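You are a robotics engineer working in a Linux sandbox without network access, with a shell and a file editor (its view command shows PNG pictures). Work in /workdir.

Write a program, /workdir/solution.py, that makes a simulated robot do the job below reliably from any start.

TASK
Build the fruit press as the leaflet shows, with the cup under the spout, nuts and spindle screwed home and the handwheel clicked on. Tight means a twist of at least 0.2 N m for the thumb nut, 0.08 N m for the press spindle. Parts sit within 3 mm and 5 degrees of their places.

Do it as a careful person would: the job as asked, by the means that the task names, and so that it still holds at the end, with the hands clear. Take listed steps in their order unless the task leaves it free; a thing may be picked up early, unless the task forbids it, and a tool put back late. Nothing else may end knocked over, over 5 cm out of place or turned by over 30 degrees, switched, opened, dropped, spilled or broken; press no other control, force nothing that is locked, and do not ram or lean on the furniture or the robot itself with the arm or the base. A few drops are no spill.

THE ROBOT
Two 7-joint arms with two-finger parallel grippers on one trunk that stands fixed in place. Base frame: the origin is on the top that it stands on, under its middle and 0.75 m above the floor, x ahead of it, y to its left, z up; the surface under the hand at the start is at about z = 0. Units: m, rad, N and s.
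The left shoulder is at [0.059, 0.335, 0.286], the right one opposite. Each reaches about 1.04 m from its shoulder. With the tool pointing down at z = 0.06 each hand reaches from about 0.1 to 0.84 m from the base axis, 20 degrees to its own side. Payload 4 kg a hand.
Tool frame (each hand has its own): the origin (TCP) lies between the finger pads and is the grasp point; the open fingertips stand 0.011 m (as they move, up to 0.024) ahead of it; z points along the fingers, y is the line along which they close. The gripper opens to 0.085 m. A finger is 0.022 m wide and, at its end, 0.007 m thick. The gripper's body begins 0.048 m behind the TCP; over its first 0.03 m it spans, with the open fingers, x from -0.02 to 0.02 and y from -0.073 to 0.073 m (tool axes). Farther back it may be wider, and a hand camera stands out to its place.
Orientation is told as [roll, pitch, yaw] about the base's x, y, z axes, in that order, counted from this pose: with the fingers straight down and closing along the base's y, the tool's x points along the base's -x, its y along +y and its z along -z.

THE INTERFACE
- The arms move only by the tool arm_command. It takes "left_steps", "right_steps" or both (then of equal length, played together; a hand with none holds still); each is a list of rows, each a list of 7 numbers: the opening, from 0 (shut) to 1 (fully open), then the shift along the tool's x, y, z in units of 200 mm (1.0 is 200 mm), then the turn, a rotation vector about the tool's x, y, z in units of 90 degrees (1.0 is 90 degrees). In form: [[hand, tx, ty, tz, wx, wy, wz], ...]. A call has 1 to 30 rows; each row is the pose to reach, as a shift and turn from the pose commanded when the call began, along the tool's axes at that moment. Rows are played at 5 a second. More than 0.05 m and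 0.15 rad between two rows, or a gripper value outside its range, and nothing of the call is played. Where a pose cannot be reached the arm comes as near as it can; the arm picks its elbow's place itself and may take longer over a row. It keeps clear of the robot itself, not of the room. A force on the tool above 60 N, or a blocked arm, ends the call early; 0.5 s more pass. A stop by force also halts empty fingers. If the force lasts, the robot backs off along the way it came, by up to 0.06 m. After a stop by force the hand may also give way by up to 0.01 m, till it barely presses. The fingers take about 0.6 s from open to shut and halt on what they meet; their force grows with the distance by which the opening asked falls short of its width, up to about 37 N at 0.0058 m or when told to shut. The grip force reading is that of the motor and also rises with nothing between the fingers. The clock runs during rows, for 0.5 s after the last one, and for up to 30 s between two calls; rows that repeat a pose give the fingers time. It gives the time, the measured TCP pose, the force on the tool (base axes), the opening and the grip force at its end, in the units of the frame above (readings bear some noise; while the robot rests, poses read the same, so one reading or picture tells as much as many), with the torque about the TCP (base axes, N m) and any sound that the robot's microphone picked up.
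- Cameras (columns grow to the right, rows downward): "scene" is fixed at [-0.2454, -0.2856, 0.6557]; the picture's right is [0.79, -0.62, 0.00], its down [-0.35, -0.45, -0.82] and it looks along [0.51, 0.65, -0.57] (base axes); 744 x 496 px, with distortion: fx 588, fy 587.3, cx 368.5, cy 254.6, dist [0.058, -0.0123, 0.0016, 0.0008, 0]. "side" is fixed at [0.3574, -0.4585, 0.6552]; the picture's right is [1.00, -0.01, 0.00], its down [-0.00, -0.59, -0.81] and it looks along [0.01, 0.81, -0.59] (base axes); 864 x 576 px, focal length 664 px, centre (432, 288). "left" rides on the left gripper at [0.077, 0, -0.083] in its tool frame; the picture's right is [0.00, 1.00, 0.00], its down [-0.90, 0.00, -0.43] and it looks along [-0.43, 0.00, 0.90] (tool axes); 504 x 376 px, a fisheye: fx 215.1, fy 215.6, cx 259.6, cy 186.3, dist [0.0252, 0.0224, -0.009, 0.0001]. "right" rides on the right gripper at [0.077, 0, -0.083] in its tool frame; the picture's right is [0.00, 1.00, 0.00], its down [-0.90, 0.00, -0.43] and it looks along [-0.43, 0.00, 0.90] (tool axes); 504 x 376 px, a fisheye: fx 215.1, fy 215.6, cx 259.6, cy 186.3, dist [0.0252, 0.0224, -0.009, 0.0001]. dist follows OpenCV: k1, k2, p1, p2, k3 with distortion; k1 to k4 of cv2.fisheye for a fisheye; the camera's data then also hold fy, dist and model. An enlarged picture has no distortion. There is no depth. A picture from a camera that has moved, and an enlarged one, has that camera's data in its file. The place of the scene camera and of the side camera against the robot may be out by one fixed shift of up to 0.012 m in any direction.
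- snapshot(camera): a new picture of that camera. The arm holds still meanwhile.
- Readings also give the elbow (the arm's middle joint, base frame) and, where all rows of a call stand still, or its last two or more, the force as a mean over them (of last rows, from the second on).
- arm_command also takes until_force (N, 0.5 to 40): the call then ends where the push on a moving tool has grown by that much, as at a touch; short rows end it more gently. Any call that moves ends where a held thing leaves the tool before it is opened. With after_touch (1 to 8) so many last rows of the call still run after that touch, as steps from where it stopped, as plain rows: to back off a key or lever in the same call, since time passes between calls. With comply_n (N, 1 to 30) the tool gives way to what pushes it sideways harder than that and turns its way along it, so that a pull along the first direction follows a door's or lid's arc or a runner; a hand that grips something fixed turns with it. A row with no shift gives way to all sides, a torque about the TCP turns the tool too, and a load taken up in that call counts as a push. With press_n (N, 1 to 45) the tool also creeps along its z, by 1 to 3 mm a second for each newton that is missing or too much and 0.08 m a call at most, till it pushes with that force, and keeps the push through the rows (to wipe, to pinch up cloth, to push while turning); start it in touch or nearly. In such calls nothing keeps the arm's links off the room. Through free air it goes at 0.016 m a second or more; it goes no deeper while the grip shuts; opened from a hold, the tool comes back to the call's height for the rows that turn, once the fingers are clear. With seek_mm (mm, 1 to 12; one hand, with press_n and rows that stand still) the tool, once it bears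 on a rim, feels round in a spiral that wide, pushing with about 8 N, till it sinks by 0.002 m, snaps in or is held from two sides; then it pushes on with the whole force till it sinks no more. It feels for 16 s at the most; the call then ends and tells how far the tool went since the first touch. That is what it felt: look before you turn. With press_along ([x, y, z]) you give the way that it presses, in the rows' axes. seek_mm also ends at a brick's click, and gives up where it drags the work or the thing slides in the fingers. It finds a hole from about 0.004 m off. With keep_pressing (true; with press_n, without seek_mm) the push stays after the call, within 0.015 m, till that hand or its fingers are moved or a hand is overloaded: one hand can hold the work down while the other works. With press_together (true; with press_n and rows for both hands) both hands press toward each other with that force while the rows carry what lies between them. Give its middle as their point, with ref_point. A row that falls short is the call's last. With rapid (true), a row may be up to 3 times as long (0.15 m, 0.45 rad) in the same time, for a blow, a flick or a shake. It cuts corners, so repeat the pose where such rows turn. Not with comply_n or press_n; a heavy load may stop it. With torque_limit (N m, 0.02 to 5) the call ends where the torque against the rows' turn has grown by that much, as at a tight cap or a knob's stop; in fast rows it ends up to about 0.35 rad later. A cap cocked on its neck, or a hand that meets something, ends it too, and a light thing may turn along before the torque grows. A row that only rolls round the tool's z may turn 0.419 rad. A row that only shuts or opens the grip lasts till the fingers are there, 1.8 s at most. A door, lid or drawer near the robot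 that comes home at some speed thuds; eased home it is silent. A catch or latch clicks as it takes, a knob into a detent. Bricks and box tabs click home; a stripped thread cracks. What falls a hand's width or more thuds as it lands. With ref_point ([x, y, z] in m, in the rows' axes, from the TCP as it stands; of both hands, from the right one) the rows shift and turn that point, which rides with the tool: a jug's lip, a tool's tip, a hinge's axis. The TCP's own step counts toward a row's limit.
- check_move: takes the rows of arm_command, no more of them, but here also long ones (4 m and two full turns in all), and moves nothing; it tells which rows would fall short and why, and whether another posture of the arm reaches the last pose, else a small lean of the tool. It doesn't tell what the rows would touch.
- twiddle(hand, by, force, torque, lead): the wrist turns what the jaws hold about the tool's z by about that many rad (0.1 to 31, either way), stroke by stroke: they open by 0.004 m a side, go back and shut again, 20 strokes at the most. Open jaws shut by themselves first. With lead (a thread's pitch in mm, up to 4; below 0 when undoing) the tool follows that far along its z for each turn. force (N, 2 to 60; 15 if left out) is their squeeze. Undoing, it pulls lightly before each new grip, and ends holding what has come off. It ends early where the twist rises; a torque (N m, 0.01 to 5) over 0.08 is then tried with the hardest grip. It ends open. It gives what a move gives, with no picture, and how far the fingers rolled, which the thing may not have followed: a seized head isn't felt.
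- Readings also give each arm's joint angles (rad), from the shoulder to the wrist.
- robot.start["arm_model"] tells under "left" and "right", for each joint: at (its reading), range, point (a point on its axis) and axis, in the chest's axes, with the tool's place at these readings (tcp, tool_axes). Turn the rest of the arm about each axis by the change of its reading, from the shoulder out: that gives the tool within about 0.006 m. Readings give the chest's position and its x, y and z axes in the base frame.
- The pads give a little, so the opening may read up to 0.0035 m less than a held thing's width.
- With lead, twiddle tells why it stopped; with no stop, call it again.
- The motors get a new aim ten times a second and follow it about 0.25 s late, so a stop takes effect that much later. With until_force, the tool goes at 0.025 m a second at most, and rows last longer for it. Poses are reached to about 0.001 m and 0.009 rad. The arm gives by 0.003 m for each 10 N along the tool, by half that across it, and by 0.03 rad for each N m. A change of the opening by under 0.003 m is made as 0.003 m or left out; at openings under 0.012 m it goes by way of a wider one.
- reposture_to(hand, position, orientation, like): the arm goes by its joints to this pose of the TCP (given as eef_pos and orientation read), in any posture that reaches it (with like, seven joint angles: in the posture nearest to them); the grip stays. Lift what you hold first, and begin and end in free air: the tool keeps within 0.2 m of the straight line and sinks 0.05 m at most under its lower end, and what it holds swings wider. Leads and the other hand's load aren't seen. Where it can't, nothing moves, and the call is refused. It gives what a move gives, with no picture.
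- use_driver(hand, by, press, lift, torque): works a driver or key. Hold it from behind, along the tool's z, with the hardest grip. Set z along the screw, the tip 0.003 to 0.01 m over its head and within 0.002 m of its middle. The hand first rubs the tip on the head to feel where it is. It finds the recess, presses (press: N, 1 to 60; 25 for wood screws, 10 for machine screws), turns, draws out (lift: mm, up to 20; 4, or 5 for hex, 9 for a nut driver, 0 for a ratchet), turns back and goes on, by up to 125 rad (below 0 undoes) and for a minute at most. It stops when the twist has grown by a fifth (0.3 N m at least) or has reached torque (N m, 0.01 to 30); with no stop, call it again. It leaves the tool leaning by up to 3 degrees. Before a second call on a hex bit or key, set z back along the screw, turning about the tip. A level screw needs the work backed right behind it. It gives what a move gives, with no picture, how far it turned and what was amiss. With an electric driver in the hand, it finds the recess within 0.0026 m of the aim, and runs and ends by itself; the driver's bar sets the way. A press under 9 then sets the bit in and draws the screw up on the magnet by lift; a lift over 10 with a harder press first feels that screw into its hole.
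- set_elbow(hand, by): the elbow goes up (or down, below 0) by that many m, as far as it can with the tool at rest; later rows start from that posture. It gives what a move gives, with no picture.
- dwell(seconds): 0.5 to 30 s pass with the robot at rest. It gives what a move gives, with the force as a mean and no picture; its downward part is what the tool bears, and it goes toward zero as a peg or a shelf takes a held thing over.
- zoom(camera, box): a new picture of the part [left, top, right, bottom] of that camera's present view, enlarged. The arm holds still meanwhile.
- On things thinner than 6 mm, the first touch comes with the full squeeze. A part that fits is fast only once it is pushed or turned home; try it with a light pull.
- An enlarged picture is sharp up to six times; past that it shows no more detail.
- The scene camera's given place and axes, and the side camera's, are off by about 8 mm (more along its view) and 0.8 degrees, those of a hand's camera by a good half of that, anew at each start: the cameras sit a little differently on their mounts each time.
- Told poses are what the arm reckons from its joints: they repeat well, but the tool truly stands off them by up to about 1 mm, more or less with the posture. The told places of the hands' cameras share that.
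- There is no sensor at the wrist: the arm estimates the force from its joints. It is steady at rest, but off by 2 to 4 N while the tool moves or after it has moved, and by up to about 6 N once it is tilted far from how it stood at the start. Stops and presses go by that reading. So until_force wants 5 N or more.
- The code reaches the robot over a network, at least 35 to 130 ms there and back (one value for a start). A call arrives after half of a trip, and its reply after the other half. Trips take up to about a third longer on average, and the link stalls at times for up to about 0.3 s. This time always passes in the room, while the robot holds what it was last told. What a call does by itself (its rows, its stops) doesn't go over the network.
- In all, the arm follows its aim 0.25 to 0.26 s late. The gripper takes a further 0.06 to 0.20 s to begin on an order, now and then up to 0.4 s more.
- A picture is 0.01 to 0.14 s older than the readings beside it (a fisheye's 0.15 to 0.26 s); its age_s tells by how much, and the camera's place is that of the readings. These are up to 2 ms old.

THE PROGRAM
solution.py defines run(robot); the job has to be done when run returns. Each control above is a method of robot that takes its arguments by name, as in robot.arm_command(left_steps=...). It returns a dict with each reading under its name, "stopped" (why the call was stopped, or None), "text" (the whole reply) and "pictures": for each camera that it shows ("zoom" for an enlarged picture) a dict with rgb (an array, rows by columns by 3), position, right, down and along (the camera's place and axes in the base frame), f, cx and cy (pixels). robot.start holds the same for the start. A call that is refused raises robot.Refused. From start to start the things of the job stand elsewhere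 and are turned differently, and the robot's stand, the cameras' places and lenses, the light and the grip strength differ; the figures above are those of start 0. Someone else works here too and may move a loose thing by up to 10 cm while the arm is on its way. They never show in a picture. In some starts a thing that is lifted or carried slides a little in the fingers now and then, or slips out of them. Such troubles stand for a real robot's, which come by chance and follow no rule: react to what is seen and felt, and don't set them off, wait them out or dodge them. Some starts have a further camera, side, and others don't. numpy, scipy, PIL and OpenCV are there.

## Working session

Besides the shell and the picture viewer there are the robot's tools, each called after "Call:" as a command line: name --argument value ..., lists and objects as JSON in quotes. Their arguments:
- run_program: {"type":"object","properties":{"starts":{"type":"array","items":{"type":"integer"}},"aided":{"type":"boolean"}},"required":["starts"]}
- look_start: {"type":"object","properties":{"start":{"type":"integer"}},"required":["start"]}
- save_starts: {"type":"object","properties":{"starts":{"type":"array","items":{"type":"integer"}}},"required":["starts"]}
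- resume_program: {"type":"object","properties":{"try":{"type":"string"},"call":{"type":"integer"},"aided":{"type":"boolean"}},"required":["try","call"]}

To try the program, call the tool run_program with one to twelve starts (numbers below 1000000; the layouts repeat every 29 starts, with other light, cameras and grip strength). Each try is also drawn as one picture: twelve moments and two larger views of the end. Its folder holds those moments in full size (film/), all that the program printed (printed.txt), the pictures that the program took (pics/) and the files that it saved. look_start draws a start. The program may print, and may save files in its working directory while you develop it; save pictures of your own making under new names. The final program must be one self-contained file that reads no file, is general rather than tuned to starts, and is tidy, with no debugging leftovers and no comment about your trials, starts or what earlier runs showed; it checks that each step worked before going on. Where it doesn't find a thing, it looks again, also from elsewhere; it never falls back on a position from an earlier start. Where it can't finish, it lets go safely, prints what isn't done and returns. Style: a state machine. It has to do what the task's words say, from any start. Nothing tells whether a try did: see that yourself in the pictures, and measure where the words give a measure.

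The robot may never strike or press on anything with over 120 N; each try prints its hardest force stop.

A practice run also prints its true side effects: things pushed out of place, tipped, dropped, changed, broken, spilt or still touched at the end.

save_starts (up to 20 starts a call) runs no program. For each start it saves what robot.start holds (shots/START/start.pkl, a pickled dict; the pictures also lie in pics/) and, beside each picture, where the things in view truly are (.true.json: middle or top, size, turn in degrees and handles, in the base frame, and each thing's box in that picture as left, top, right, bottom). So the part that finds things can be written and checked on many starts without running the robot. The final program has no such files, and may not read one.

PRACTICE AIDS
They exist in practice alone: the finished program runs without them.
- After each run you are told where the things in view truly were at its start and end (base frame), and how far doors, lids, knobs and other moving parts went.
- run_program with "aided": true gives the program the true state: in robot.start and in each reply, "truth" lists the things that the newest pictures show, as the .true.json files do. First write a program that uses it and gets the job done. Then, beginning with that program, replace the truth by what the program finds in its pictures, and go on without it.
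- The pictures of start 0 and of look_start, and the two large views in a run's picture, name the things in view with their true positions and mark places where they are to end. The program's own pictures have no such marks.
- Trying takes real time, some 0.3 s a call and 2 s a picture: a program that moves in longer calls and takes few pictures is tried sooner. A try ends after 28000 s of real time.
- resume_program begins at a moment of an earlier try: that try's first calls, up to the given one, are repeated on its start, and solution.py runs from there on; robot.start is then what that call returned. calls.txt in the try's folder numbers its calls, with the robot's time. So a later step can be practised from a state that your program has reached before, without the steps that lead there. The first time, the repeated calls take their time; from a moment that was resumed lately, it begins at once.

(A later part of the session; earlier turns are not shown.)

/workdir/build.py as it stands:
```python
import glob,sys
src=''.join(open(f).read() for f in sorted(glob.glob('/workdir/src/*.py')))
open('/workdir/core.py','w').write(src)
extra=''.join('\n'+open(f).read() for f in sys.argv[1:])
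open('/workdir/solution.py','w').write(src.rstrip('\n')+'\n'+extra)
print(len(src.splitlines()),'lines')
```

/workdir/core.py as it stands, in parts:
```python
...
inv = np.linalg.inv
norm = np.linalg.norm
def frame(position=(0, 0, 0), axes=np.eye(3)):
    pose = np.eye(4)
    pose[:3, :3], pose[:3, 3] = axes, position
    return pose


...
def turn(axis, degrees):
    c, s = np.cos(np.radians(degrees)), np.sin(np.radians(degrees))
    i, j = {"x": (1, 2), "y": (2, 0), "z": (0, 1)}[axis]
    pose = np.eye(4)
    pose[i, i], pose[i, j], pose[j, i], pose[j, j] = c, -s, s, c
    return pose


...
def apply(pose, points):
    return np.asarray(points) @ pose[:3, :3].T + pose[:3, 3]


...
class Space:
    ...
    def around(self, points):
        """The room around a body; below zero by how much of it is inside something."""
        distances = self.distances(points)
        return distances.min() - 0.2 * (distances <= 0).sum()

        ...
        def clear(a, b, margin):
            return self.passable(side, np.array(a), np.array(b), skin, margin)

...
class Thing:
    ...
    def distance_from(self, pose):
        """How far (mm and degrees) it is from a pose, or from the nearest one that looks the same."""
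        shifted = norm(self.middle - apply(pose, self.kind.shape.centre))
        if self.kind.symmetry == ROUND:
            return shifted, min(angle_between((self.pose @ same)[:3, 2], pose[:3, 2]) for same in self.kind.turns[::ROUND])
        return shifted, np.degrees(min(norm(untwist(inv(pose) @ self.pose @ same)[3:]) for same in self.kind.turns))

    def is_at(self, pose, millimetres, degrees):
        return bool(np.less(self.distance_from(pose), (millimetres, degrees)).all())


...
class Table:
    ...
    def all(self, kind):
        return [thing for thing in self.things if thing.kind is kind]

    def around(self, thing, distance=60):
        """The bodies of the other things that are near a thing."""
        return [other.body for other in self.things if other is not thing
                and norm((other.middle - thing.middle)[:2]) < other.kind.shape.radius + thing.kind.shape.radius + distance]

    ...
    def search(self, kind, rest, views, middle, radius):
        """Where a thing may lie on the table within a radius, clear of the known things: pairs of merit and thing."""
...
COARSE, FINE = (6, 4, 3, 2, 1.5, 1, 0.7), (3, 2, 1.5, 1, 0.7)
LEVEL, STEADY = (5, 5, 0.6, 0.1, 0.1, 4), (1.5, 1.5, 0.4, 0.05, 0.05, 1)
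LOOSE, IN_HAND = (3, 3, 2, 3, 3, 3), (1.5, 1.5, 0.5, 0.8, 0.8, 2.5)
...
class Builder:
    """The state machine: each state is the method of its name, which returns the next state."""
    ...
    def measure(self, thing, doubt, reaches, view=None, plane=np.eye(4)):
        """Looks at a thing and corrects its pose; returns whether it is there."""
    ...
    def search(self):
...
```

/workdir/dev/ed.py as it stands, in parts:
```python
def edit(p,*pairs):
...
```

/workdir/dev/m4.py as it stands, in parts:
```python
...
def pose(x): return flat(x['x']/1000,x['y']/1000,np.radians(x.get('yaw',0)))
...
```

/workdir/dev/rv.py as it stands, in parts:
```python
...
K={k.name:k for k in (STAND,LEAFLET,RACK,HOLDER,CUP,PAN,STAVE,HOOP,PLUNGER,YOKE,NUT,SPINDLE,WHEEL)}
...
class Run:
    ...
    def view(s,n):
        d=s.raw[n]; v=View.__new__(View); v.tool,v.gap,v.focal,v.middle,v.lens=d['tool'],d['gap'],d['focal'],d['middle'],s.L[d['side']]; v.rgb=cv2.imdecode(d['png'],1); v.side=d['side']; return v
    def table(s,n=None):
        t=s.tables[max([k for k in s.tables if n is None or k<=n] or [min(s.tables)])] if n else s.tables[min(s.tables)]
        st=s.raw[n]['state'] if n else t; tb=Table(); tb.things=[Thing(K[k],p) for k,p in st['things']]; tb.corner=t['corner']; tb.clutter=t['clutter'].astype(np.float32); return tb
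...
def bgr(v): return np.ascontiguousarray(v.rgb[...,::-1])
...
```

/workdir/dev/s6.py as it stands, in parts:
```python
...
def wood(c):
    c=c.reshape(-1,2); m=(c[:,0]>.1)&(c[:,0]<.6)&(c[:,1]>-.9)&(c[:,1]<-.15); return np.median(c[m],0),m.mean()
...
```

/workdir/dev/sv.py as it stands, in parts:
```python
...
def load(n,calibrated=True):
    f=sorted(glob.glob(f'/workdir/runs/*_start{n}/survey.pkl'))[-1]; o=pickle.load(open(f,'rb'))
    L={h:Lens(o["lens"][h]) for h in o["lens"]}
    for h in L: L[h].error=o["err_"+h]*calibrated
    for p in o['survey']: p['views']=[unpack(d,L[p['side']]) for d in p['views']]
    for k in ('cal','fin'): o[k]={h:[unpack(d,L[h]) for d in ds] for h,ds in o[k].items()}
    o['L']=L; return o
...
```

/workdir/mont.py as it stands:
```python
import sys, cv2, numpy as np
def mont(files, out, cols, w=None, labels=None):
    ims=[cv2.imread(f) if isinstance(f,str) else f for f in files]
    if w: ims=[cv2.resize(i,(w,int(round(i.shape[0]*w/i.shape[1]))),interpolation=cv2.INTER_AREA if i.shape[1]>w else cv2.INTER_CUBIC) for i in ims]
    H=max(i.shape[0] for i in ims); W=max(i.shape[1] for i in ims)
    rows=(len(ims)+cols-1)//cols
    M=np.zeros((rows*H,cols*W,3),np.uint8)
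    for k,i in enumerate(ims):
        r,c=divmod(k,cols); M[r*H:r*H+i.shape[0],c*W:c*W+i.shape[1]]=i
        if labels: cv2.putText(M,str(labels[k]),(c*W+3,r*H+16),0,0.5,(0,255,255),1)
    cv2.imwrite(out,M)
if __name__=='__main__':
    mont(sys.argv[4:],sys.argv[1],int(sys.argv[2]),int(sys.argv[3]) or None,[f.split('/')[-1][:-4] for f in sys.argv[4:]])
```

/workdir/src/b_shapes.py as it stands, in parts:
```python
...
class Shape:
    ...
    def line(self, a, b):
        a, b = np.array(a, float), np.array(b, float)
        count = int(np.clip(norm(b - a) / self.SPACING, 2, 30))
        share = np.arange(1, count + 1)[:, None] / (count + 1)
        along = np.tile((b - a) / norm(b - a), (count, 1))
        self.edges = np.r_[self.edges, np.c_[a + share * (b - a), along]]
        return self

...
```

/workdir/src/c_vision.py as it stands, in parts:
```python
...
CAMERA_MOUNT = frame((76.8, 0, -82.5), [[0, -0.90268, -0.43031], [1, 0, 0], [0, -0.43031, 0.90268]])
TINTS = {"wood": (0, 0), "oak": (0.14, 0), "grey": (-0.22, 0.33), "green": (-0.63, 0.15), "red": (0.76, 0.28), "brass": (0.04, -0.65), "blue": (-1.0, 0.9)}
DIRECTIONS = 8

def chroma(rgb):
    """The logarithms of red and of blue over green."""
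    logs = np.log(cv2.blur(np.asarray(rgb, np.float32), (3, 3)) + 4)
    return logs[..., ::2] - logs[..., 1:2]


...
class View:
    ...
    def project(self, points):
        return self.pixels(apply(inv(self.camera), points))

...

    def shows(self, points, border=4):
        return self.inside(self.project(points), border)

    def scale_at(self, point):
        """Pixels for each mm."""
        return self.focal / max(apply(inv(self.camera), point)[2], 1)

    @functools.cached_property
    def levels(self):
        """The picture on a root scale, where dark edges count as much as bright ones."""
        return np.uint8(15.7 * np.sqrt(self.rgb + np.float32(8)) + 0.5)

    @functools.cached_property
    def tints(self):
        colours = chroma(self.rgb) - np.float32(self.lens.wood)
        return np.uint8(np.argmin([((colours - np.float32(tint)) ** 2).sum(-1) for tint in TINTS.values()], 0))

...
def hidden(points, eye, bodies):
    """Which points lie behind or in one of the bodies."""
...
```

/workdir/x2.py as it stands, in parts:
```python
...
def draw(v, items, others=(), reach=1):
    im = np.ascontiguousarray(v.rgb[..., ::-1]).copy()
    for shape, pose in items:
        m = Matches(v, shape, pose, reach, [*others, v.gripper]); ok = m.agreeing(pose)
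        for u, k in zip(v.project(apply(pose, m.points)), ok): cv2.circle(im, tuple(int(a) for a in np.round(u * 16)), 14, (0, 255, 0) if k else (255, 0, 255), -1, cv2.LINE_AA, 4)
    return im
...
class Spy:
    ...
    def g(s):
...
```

```bash
cd /workdir; cat dev/rv.py dev/re1.py dev/lg.sh dev/ed.py; ls runs/027_start9 | head -20
```

```text
"""helpers for looking at logged runs"""
import sys,pickle,glob,os; sys.path.insert(0,'/workdir'); sys.path.insert(0,'/workdir/dev')
from core import *
from mont import mont
np.set_printoptions(precision=2,suppress=True,linewidth=200)
K={k.name:k for k in (STAND,LEAFLET,RACK,HOLDER,CUP,PAN,STAVE,HOOP,PLUNGER,YOKE,NUT,SPINDLE,WHEEL)}
def folder(r): return r if os.path.isdir(r) else sorted(glob.glob(f'/workdir/runs/*{r}'))[-1]
def show(T): return np.r_[T[:3,3],np.degrees(Rotation.from_matrix(T[:3,:3]).as_euler('xyz'))]
class Run:
    def __init__(s,r):
        s.dir=folder(r); s.raw={}
        with open(s.dir+'/views.pkl','rb') as f:
            while True:
                try: d=pickle.load(f); s.raw[d['n']]=d
                except EOFError: break
        s.tables={int(os.path.basename(f)[5:-4]):pickle.load(open(f,'rb')) for f in glob.glob(s.dir+'/table*.pkl')}
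        t=s.tables[min(s.tables)]; s.L={h:Lens(t['lens'][h]) for h in t['lens']}
        for h in s.L: s.L[h].error=t['err'][h]
    def view(s,n):
        d=s.raw[n]; v=View.__new__(View); v.tool,v.gap,v.focal,v.middle,v.lens=d['tool'],d['gap'],d['focal'],d['middle'],s.L[d['side']]; v.rgb=cv2.imdecode(d['png'],1); v.side=d['side']; return v
    def table(s,n=None):
        t=s.tables[max([k for k in s.tables if n is None or k<=n] or [min(s.tables)])] if n else s.tables[min(s.tables)]
        st=s.raw[n]['state'] if n else t; tb=Table(); tb.things=[Thing(K[k],p) for k,p in st['things']]; tb.corner=t['corner']; tb.clutter=t['clutter'].astype(np.float32); return tb
PAL=np.uint8([(120,170,210),(30,80,150),(160,160,160),(40,140,40),(0,0,220),(0,220,220),(220,60,0)])
def tintpic(v): return PAL[v.tints]
def bgr(v): return np.ascontiguousarray(v.rgb[...,::-1])
def draw(v,items,others=(),reach=1):
    im=bgr(v).copy()
    for shape,pose in items:
        oth=[o for o in [*others,*items,v.gripper] if o[1] is not pose]
        m=Matches(v,shape,pose,reach,oth); ok=m.agreeing(pose)
        for u,k in zip(v.project(apply(pose,m.points)),ok): cv2.circle(im,tuple(int(a) for a in np.round(u*16)),14,(0,255,0) if k else (255,0,255),-1,cv2.LINE_AA,4)
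    return im
if __name__=='__main__':
    # rv.py RUN n n n ... : logged overlays (or raw views); prefix t for tints
    R=Run(sys.argv[1]); ims=[]
    for a in sys.argv[2:]:
        n=int(a.lstrip('tr')); f=f'{R.dir}/v{n:03d}.jpg'
        ims.append(tintpic(R.view(n)) if a[0]=='t' else cv2.imread(f) if os.path.exists(f) and a[0]!='r' else bgr(R.view(n)))
    mont(ims,'/workdir/tmp/m.png',min(len(ims),3 if len(ims)<10 else 4),None if len(ims)<10 else 378,sys.argv[2:])
def mappic(tb):
    h=height_map([t.body for t in tb.things]); c=tb.clutter
    im=np.zeros((*MAP_SIZE,3),np.uint8); im[...,1]=np.where(h>0,70+h*.7,0).clip(0,255); im[...,2]=np.where(c>0,70+c,0).clip(0,255); im[...,0]=(c>200)*200
    r,q=cells_of(tb.corner); im[r]=255; im[:,q]=255
    return im[::-1,::-1][20:370,30:780].copy()
"""replay the logged looks of old runs through the new measure"""
from rv import *
import core,re,collections,time
M=collections.defaultdict(list); b=Builder.__new__(Builder); mer=[]
_j=core.judge
def J(*a,**k): r=_j(*a,**k); mer.append(r[0]); return r
core.judge=J
for r in sys.argv[1:]:
    R=Run(r); st=''
    for l in open(R.dir+'/log.txt'):
        m=re.match(r'\[.*?\] ([A-Z_]+) ',l)
        if m: st=m[1]
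        m=re.search(r'v(\d+) (measure|base|held) (\w+) (OK|FAIL)',l)
        if not m: continue
        n=int(m[1]); v=R.view(n); b.table=R.table(n); t=min(b.table.all(K[m[3]]),key=lambda t:norm(v.project(t.middle)-252)+norm(t.middle-v.tool[:3,3])); p0=t.pose; mer.clear()
        ctx='base' if m[2]=='base' else 'held' if st in('CARRY','SEAT','PUT_DOWN') else 'free'
        ok=b.measure(t,*{'base':(STEADY,FINE,v),'held':(IN_HAND,FINE,v,v.tool@turn('x',90)),'free':(LEVEL if t.bottom<4 else LOOSE,COARSE,v)}[ctx]); M[m[3],ctx].append(max(mer))
        if max(mer)<.62 or max(mer)>mer[0]+.08: print(r[-7:],n,st,m[3],m[4],'%.2f %.2f'%(mer[0],max(mer)),np.round(t.distance_from(p0),1),end=' | ')
k0=None
for k in sorted(M):
    print(('\n'+k[0] if k[0]!=k0 else ''),k[1],'%.2f/%.2f/%.2f'%(min(M[k]),np.percentile(M[k],20),np.median(M[k])),end=''); k0=k[0]
#!/bin/bash
# lg.sh RUN pattern [before] [after] [count]
grep -m ${5:-1} -B ${3:-10} -A ${4:-5} -E "$2" /workdir/runs/*$1/log.txt | sed -E 's/ cpu[0-9]+\]/]/; s/ +/ /g; s/-0\. /0 /g; s/ 0\. / 0 /g; s/stop arm_command stopped in //; s/the force on the tool changed by as much as was asked.*heard/TOUCH/' | cut -c1-190
def edit(p,*pairs):
    p='/workdir/'+p; s=open(p).read()
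    for old,new in pairs:
        if isinstance(old,tuple):
            a=s.index(old[0]); b=s.index(old[1],a) if old[1] else len(s); s=s[:a]+new+s[b:]
        else:
            assert s.count(old)==1,(p,old,s.count(old)); s=s.replace(old,new)
    open(p,'w').write(s)
calls.txt
film
film.png
log.txt
printed.txt
solution.py
table47.pkl
v048.jpg
v049.jpg
v050.jpg
v051.jpg
v052.jpg
v053.jpg
v054.jpg
v055.jpg
v056.jpg
v057.jpg
v058.jpg
v059.jpg
v060.jpg
```

```bash
cd /workdir; export OMP_NUM_THREADS=1 OPENCV_FOR_THREADS_NUM=1; python3 build.py x2.py; cd dev; python3 rv.py 027_start9 r156 t156 r253 t253 r256 t256
```

```text
1794 lines
```

View /workdir/tmp/m.png

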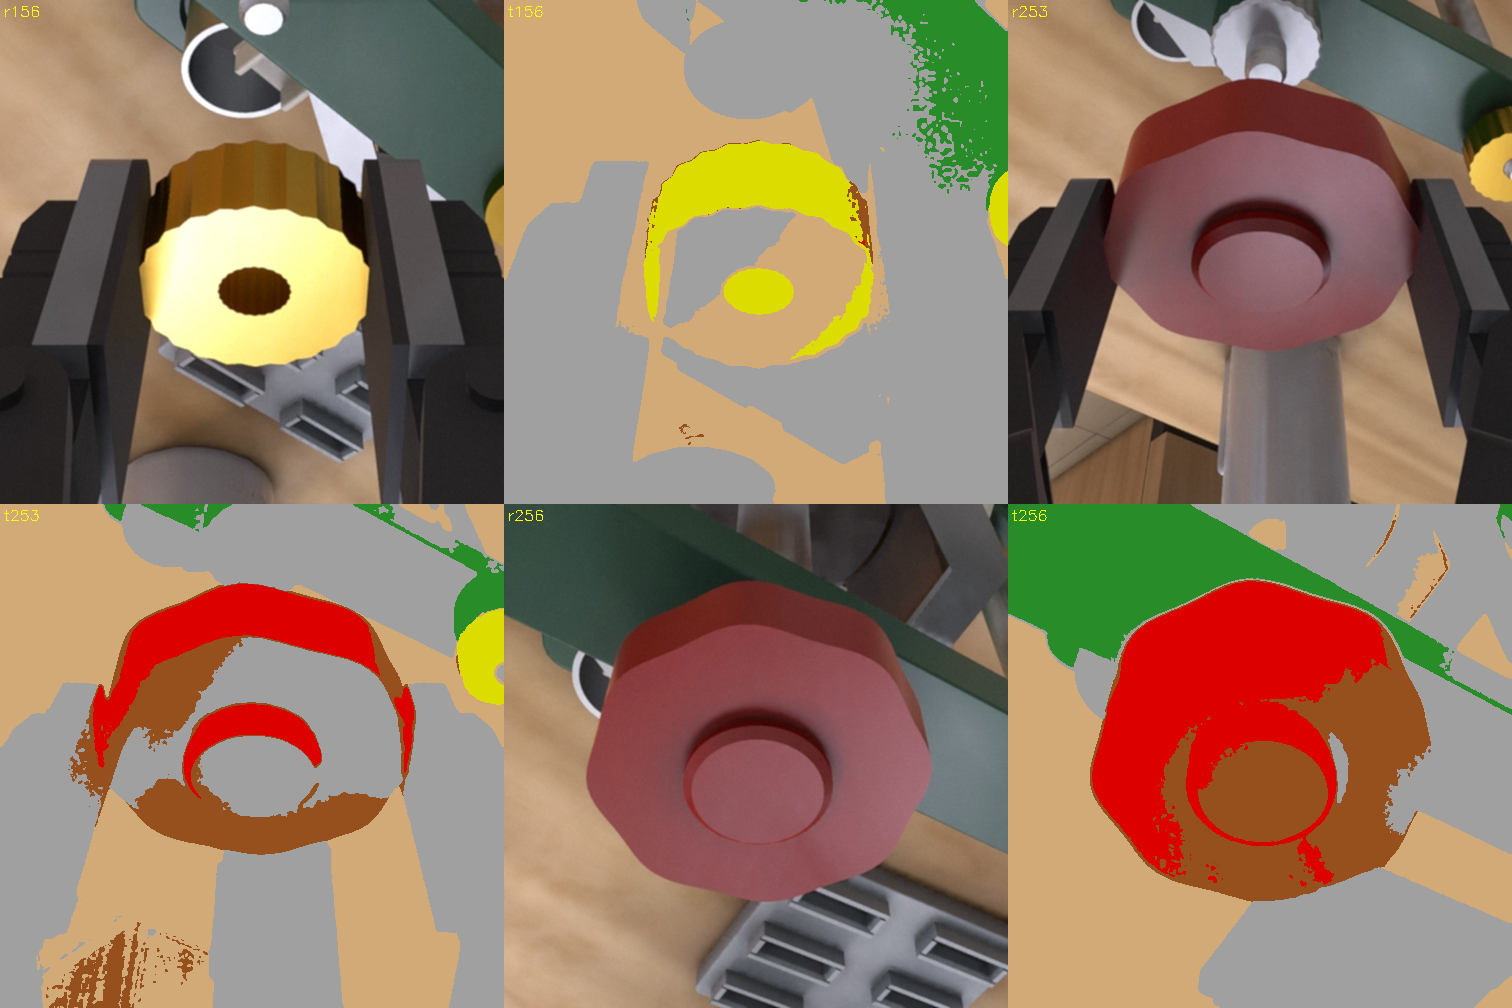

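```bash
cd /workdir/dev; export OMP_NUM_THREADS=1 OPENCV_FOR_THREADS_NUM=1; cat > col.py <<'EOF'
from rv import *
import re,collections
D=collections.defaultdict(list)
for r in sorted(glob.glob('/workdir/runs/02[67]_*')):
    try: R=Run(r)
    except Exception as e: print(r,e); continue
    for l in open(R.dir+'/log.txt'):
        m=re.search(r'v(\d+) (measure|base|held) (\w+) OK.*-> \[(.*?)\]',l)
        if not m: continue
        n=int(m[1]); v=R.view(n); p=np.array(m[4].split(),float); pose=frame(p[:3],Rotation.from_euler('xyz',p[3:],degrees=True).as_matrix())
        k=K[m[3]]; tb=R.table(n); t=min(tb.all(k),key=lambda t:norm(t.pose[:3,3]-p[:3]))
        pts=apply(pose,k.shape.inner); pts=pts[v.shows(pts)&~hidden(pts,v.eye,[v.gripper,*tb.around(t)])]
        if not len(pts): continue
        c=chroma(v.rgb)-v.lens.wood; ij=tuple(np.int32(v.project(pts)).T[::-1])
        D[k.name].append(np.c_[c[ij],v.rgb[ij]])
    for n in range(2,40,3):
        v=R.view(n); c=(chroma(v.rgb)-v.lens.wood)[::25,::25].reshape(-1,2); D['scan'].append(np.c_[c,v.rgb[::25,::25].reshape(-1,3)])
pickle.dump({k:np.concatenate(v) for k,v in D.items()},open('/workdir/tmp/col.pkl','wb'))
EOF
python3 col.py; cat > col2.py <<'EOF'
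from rv import *
D=pickle.load(open('/workdir/tmp/col.pkl','rb')); ims=[]
for k,d in D.items():
    H=np.histogram2d(d[:,1],d[:,0],bins=150,range=[(-1.5,1.0),(-1.0,1.5)])[0]; g=d[d[:,2:].max(1)>250]
    G=np.histogram2d(g[:,1],g[:,0],bins=150,range=[(-1.5,1.0),(-1.0,1.5)])[0]
    im=np.dstack([np.log1p(H-G)]*2+[np.log1p(H)])/np.log1p(H.max())*255; im=cv2.resize(np.uint8(im),(375,375),interpolation=0)
    for x in np.arange(-1,1.5,.5): cv2.line(im,(int((x+1)*150),0),(int((x+1)*150),375),(90,50,0)); cv2.line(im,(0,int((x+1.5)*150)),(375,int((x+1.5)*150)),(90,50,0))
    for n,t in TINTS.items():
        for t in np.reshape(t,(-1,2)): cv2.circle(im,(int((t[0]+1)*150),int((t[1]+1.5)*150)),3,(0,255,0),1)
    ims.append(im)
mont(ims,'/workdir/tmp/m.png',4,None,list(D))
EOF
python3 col2.py
```

```text
(no output)
```

View /workdir/tmp/m.png

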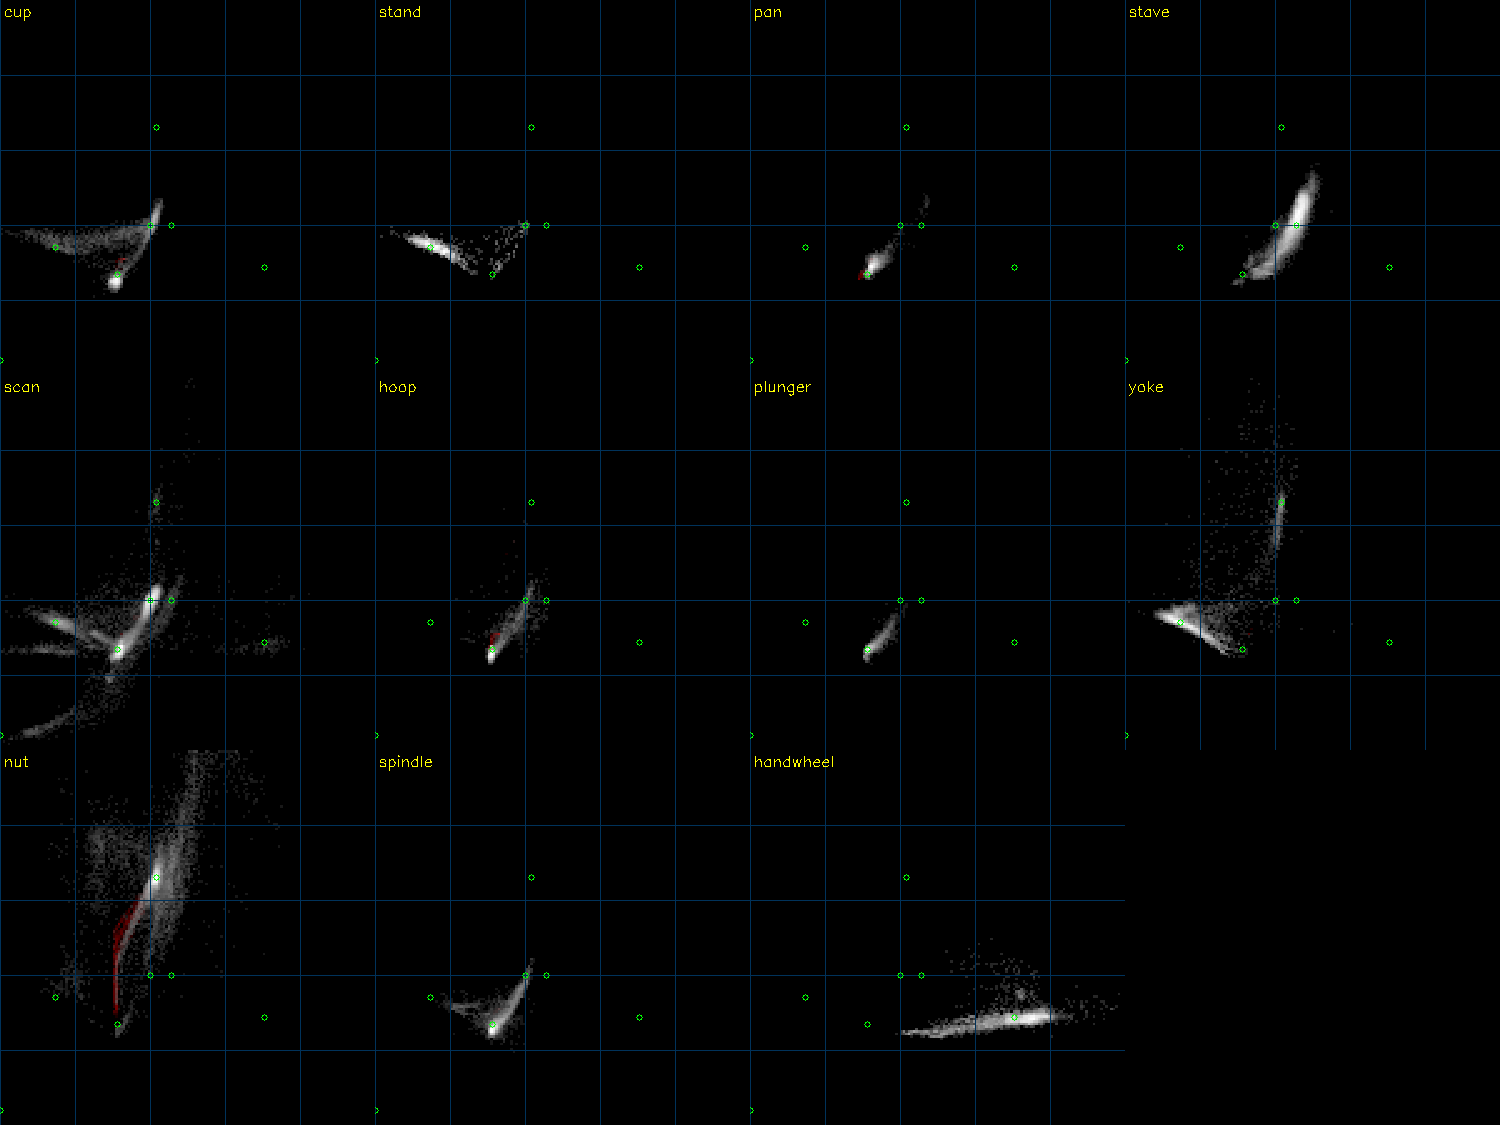

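```bash
cd /workdir/dev; export OMP_NUM_THREADS=1 OPENCV_FOR_THREADS_NUM=1; python3 - <<'EOF'
from ed import edit
edit('src/c_vision.py',
(('TINTS = {','DIRECTIONS = 8'),'''TINTS = [("wood", 0, 0), ("oak", 0.14, 0), ("oak", 0.2, -0.2), ("oak", 0.05, 0.2), ("grey", -0.22, 0.33), ("green", -0.63, 0.15),
         ("green", -0.42, 0.26), ("red", 0.76, 0.28), ("red", 0.2, 0.38), ("brass", 0.04, -0.65), ("blue", -1.0, 0.9)]
'''),
(('''        colours = chroma(self.rgb) - np.float32(self.lens.wood)''','''    @functools.cached_property
    def edge_distances'''),'''        """For each pixel, the nearest of the TINTS, which are given by their chroma over that of the table's wood."""
        colours = chroma(self.rgb) - np.float32(self.lens.wood)
        return np.uint8(np.argmin([((colours - np.float32(tint)) ** 2).sum(-1) for _, *tint in TINTS], 0))

    def tinted(self, *tints):
        """Which pixels have one of the tints; glare passes for either metal."""
        found = np.array([name in tints for name, _, _ in TINTS])[self.tints]
        return found | (self.rgb[..., 0] > 245) if {"brass", "grey"} & set(tints) else found

'''))
edit('dev/rv.py',("PAL=np.uint8([(120,170,210),(30,80,150),(160,160,160),(40,140,40),(0,0,220),(0,220,220),(220,60,0)])",
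"PAL=np.uint8([dict(wood=(120,170,210),oak=(30,80,150),grey=(160,160,160),green=(40,140,40),red=(0,0,220),brass=(0,220,220),blue=(220,60,0))[t[0]] for t in TINTS])"))
EOF
cd ..; python3 build.py x2.py; cd dev; cat > re1.py <<'EOF'
"""replay the logged looks of old runs through the new measure"""
from rv import *
import core,re,collections,time
M=collections.defaultdict(list); b=Builder.__new__(Builder); mer=[]
_j=core.judge
def J(*a,**k): r=_j(*a,**k); mer.append(r[0]); return r
core.judge=J
def looks(r):
    R=Run(r); st=''
    for l in open(R.dir+'/log.txt'):
        m=re.match(r'\[.*?\] ([A-Z_]+) ',l)
        if m: st=m[1]
        m=re.search(r'v(\d+) (measure|base|held) (\w+) (OK|FAIL).*-> \[(.*?)\]',l)
        if not m: continue
        n=int(m[1]); v=R.view(n); tb=R.table(n); p=np.array(m[5].split(),float); old=frame(p[:3],Rotation.from_euler('xyz',p[3:],degrees=True).as_matrix())
        t=min(tb.all(K[m[3]]),key=lambda t:norm(t.pose[:3,3]-p[:3]))
        ctx='base' if m[2]=='base' else 'held' if st in('CARRY','SEAT','PUT_DOWN') else 'free'
        if ctx=='held': t.pose=old
        yield n,st,ctx,m[4],v,tb,t,old
def redo(ctx,v,tb,t):
    b.table=tb; mer.clear()
    return b.measure(t,*{'base':(STEADY,FINE,v),'held':(IN_HAND,FINE,v,v.tool@turn('x',90)),'free':(LEVEL if t.bottom<4 else LOOSE,COARSE,v)}[ctx])
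if __name__=='__main__':
  ims=[];labs=[]
  for r in sys.argv[1:]:
    for n,st,ctx,was,v,tb,t,old in looks(r):
        ok=redo(ctx,v,tb,t); M[t.kind.name,ctx].append(max(mer))
        if max(mer)<.62 or not t.is_at(old,2.5,4):
            print(r[-7:],n,st,t.kind.name,was,'%.2f %.2f'%(mer[0],max(mer)),np.round(t.distance_from(old),1),end=' | ')
            ims.append(draw(v,[t.body],tb.around(t))); labs.append(f'{r[-3:]} {n}')
  pickle.dump((ims,labs),open('/workdir/tmp/re1.pkl','wb'))
  k0=None
  for k in sorted(M):
    print(('\n'+k[0] if k[0]!=k0 else ''),k[1],'%.2f/%.2f/%.2f'%(min(M[k]),np.percentile(M[k],20),np.median(M[k])),end=''); k0=k[0]
EOF
time python3 re1.py 027_start0 027_start9 027_start2 027_start3 027_start34 027_start11
```

```text
1798 lines
_start0 65 SEAT cup OK 0.69 0.97 [12.9 23.8] | _start0 178 CARRY nut OK 0.64 0.79 [8.5 8. ] | _start9 229 GRIP spindle OK 0.83 0.87 [ 12.7 180. ] | _start2 98 SEAT stave OK 0.62 0.62 [0.1 0.2] | _start2 100 SEAT stave OK 0.49 0.49 [0. 0.] | _start2 101 CARRY stave OK 0.41 0.43 [0. 0.] | _start2 102 PUT_DOWN stave FAIL 0.34 0.34 [0. 0.] | _start2 103 CHECK stave FAIL 0.00 0.15 [0. 0.] | _start2 111 CHECK stave OK 0.89 0.89 [2.7 1. ] | _start2 157 CARRY hoop FAIL 0.27 0.96 [21.1  5.7] | _start2 158 PUT_DOWN hoop FAIL 0.30 0.97 [21.3  5.9] | _start2 159 CARRY hoop FAIL 0.23 0.74 [20.7  7.3] | _start2 160 PUT_DOWN hoop FAIL 0.24 0.80 [21.9  8.7] | _start2 161 CARRY hoop FAIL 0.27 0.69 [20.2 10.1] | _start2 162 PUT_DOWN hoop FAIL 0.28 0.78 [21.8 12.8] | _start2 163 CARRY hoop FAIL 0.31 0.68 [20.3 14.1] | _start2 164 PUT_DOWN hoop FAIL 0.34 0.34 [0. 0.] | _start2 165 CARRY hoop FAIL 0.30 0.66 [20.3 16.3] | _start2 166 PUT_DOWN hoop FAIL 0.31 0.66 [20.3 16.3] | _start2 167 CHECK hoop FAIL 0.17 0.17 [0.1 0. ] | _start2 171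 APPROACH hoop OK 0.62 0.62 [3.6 0.4] | _start2 186 CHECK hoop OK 0.58 0.74 [3.1 4.6] | _start2 198 SEAT hoop OK 0.53 0.55 [1.3 0.1] | _start2 200 SEAT hoop OK 0.59 0.59 [0.2 0.1] | _start2 212 GRIP nut OK 0.54 0.54 [0.6 0. ] | _start2 213 CARRY nut OK 0.77 0.96 [5.4 8.1] | _start2 215 SEAT nut OK 0.78 0.93 [8.5 7.7] | _start2 217 SEAT nut OK 0.77 0.99 [8.6 7.8] | _start2 241 SEAT nut OK 0.79 0.98 [4.5 7.6] | _start2 260 SCREW nut OK 0.64 0.90 [4. 1.] | _start2 267 CHECK spindle FAIL 0.26 0.91 [8.3 0.1] | _start3 49 GRIP cup FAIL 0.01 0.01 [0.1 0. ] | _start3 59 SEAT cup OK 0.74 0.89 [14.8 21.6] | _start3 61 APPROACH pan OK 0.42 0.97 [  8.8 120.6] | _start3 62 APPROACH pan OK 0.47 0.99 [ 11.2 119.6] | _start3 63 GRIP pan OK 0.51 1.00 [ 11.5 119.4] | start34 70 SEAT stave OK 0.75 0.99 [5.9 7.8] | start34 71 CHECK stave OK 0.63 0.76 [ 5.4 13.2] | start34 72 APPROACH stave OK 0.73 0.85 [7.7 2.3] | start34 73 GRIP stave OK 0.72 0.84 [1.2 9.4] | start34 76 SEAT stave OK 0.78 0.98 [3.3 4.9] | start34 104 APPROACH stave FAIL 0.00 1.00 [5.9 0.4] | start34 138 APPROACH stave FAIL 0.00 1.00 [7.4 0.2] | start34 172 APPROACH stave FAIL 0.00 0.95 [12.1  7.7] | start34 239 APPROACH stave FAIL 0.00 0.95 [12.1  4.8] | start34 306 APPROACH stave FAIL 0.61 0.99 [20.2  5.9] | start11 190 SEAT stave OK 0.63 0.86 [19.6 13.5] | start11 191 SEAT stave OK 0.31 0.33 [0. 0.] | start11 193 SEAT stave FAIL 0.35 0.35 [0. 0.] | start11 194 SEAT stave FAIL 0.35 0.35 [0. 0.] | start11 196 SEAT stave FAIL 0.33 0.33 [0. 0.] | start11 197 CARRY stave OK 0.47 0.49 [0. 0.] | start11 198 PUT_DOWN stave FAIL 0.32 0.36 [0. 0.] | start11 199 CHECK stave FAIL 0.00 0.10 [0.1 0.1] | start11 219 APPROACH stave OK 0.90 0.90 [3.1 1.7] | start11 233 PUT_DOWN stave OK 0.47 0.47 [0. 0.] | start11 234 CHECK stave FAIL 0.32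 0.32 [0.1 0.1] | start11 280 APPROACH stave OK 0.26 0.69 [11.9  3. ] | start11 281 GRIP stave OK 0.45 0.67 [10.5  5.3] | start11 282 APPROACH stave OK 0.63 0.88 [17.2  3.6] | start11 283 GRIP stave OK 0.68 0.93 [18.5  4. ] | start11 284 CARRY stave OK 0.44 0.83 [22.6 16.7] | start11 285 PUT_DOWN stave OK 0.47 0.80 [20.4 15.2] | start11 286 CHECK stave OK 0.49 0.49 [3.2 0.1] | start11 287 APPROACH stave FAIL 0.12 0.12 [0.  0.1] | start11 292 APPROACH stave OK 0.60 0.74 [5.6 0.6] | start11 294 GRIP stave OK 0.51 0.73 [9.4 0. ] | start11 295 CARRY stave FAIL 0.51 0.99 [ 6.2 23.1] | start11 296 PUT_DOWN stave OK 0.55 1.00 [4.6 7. ] | start11 297 CHECK stave FAIL 0.00 0.00 [0. 0.] | 
cup free 0.01/0.85/0.98 held 0.68/0.72/0.77
handwheel free 0.78/0.82/0.95 held 0.85/0.89/0.91
hoop base 0.55/0.59/0.98 free 0.17/0.77/0.99 held 0.34/0.83/0.99
nut free 0.54/0.75/0.78 held 0.79/0.81/0.83
pan base 0.88/0.93/0.96 free 0.82/0.94/0.98 held 0.97/0.98/0.98
plunger free 0.98/0.99/0.99 held 0.91/0.96/0.98
spindle free 0.78/0.91/0.97 held 0.86/0.92/0.98
stand base 0.65/0.78/0.89
stave free 0.00/0.93/0.98 held 0.33/0.90/0.95
yoke base 0.81/0.92/0.97 free 0.93/0.95/0.96 held 0.94/0.97/0.99
real	3m43.822s
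user	3m39.131s
sys	0m3.558s
```

```bash
cd /workdir/dev; export OMP_NUM_THREADS=1 OPENCV_FOR_THREADS_NUM=1; cat > cmp.py <<'EOF'
from re1 import *
ims=[];labs=[]
for a in sys.argv[1:]:
    r,ns=a.split(':'); ns=list(map(int,ns.split(',')))
    for n,st,ctx,was,v,tb,t,old in looks(r):
        if n in ns:
            ims.append(draw(v,[(t.kind.shape,old)],tb.around(t))); redo(ctx,v,tb,t); ims.append(draw(v,[t.body],tb.around(t))); labs+=[f'{r[-3:]} {n} old','new %.2f %.2f'%(mer[0],max(mer))]
mont(ims,'/workdir/tmp/m.png',4,None if len(ims)<5 else 420,labs)
EOF
python3 cmp.py 027_start0:65,178 027_start2:215,212
```

```text
(no output)
```

View /workdir/tmp/m.png

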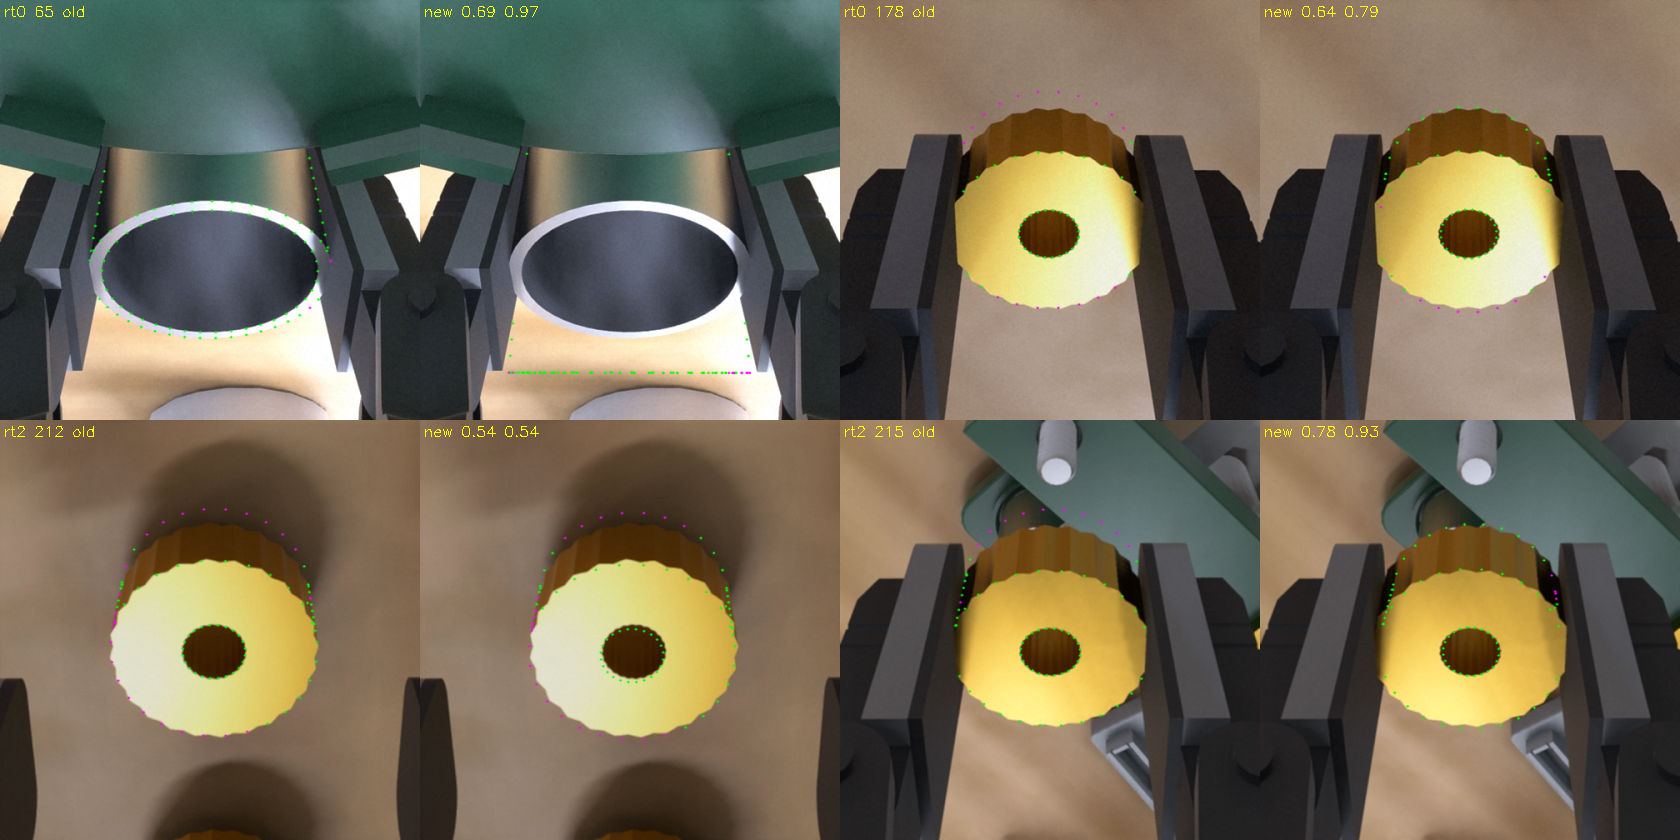

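```bash
cd /workdir/dev; export OMP_NUM_THREADS=1 OPENCV_FOR_THREADS_NUM=1; cat > nv.py <<'EOF'
from rv import *
# views that see a given kind most from the side, and closest
kind=K[sys.argv[1]]; c=[]
for r in sorted(glob.glob('/workdir/runs/02[67]_*')):
    R=Run(r)
    for n in R.raw:
        if n<48: continue
        d=R.raw[n]; cam=d['tool']@R.L[d['side']].mount
        for k,p in d['state']['things']:
            if k!=kind.name: continue
            m=apply(p,kind.shape.centre); s=apply(inv(cam),m); px=d['middle']+d['focal']*s[:2]/s[2]
            if s[2]>0 and (abs(px-252)<200).all():
                e=cam[:3,3]-m; c.append((abs(e@p[:3,2])/norm(e)+0.6*s[2]/d['focal'],r,n,px,d['focal']/s[2],p))
c.sort(key=lambda a:a[0]); ims=[];labs=[]
for _,r,n,px,sc,p in c[:int(sys.argv[2]):int(sys.argv[3])]:
    v=Run(r).view(n); h=sc*kind.shape.radius*1.5; M=np.array([[150/h,0,150-px[0]*150/h],[0,150/h,150-px[1]*150/h]])
    im=cv2.warpAffine(bgr(v),M,(300,300),flags=cv2.INTER_CUBIC); ims.append(im); labs.append(f'{r[-3:]} {n}')
mont(ims,'/workdir/tmp/m.png',5,None,labs)
EOF
python3 nv.py nut 30 3; grep -o '"name": "thumb[^}]*' ../start0/pics/000_scene.true.json ../shots/0/pics/*scene*.true.json 2>/dev/null | head -3
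```

```text
../shots/0/pics/000_scene.true.json:"name": "thumb nut", "centre": [0.448, 0.71, 0.008], "size": [0.028, 0.027, 0.016], "yaw": -26.0, "tilt": 0, "foot_top_z": [0.0, 0.016], "box": [326, 178, 338, 188]
../shots/0/pics/000_scene.true.json:"name": "thumb nut", "centre": [0.205, 0.414, 0.008], "size": [0.028, 0.027, 0.016], "yaw": -140.0, "tilt": 0, "foot_top_z": [0.0, 0.016], "box": [313, 276, 326, 290]
```

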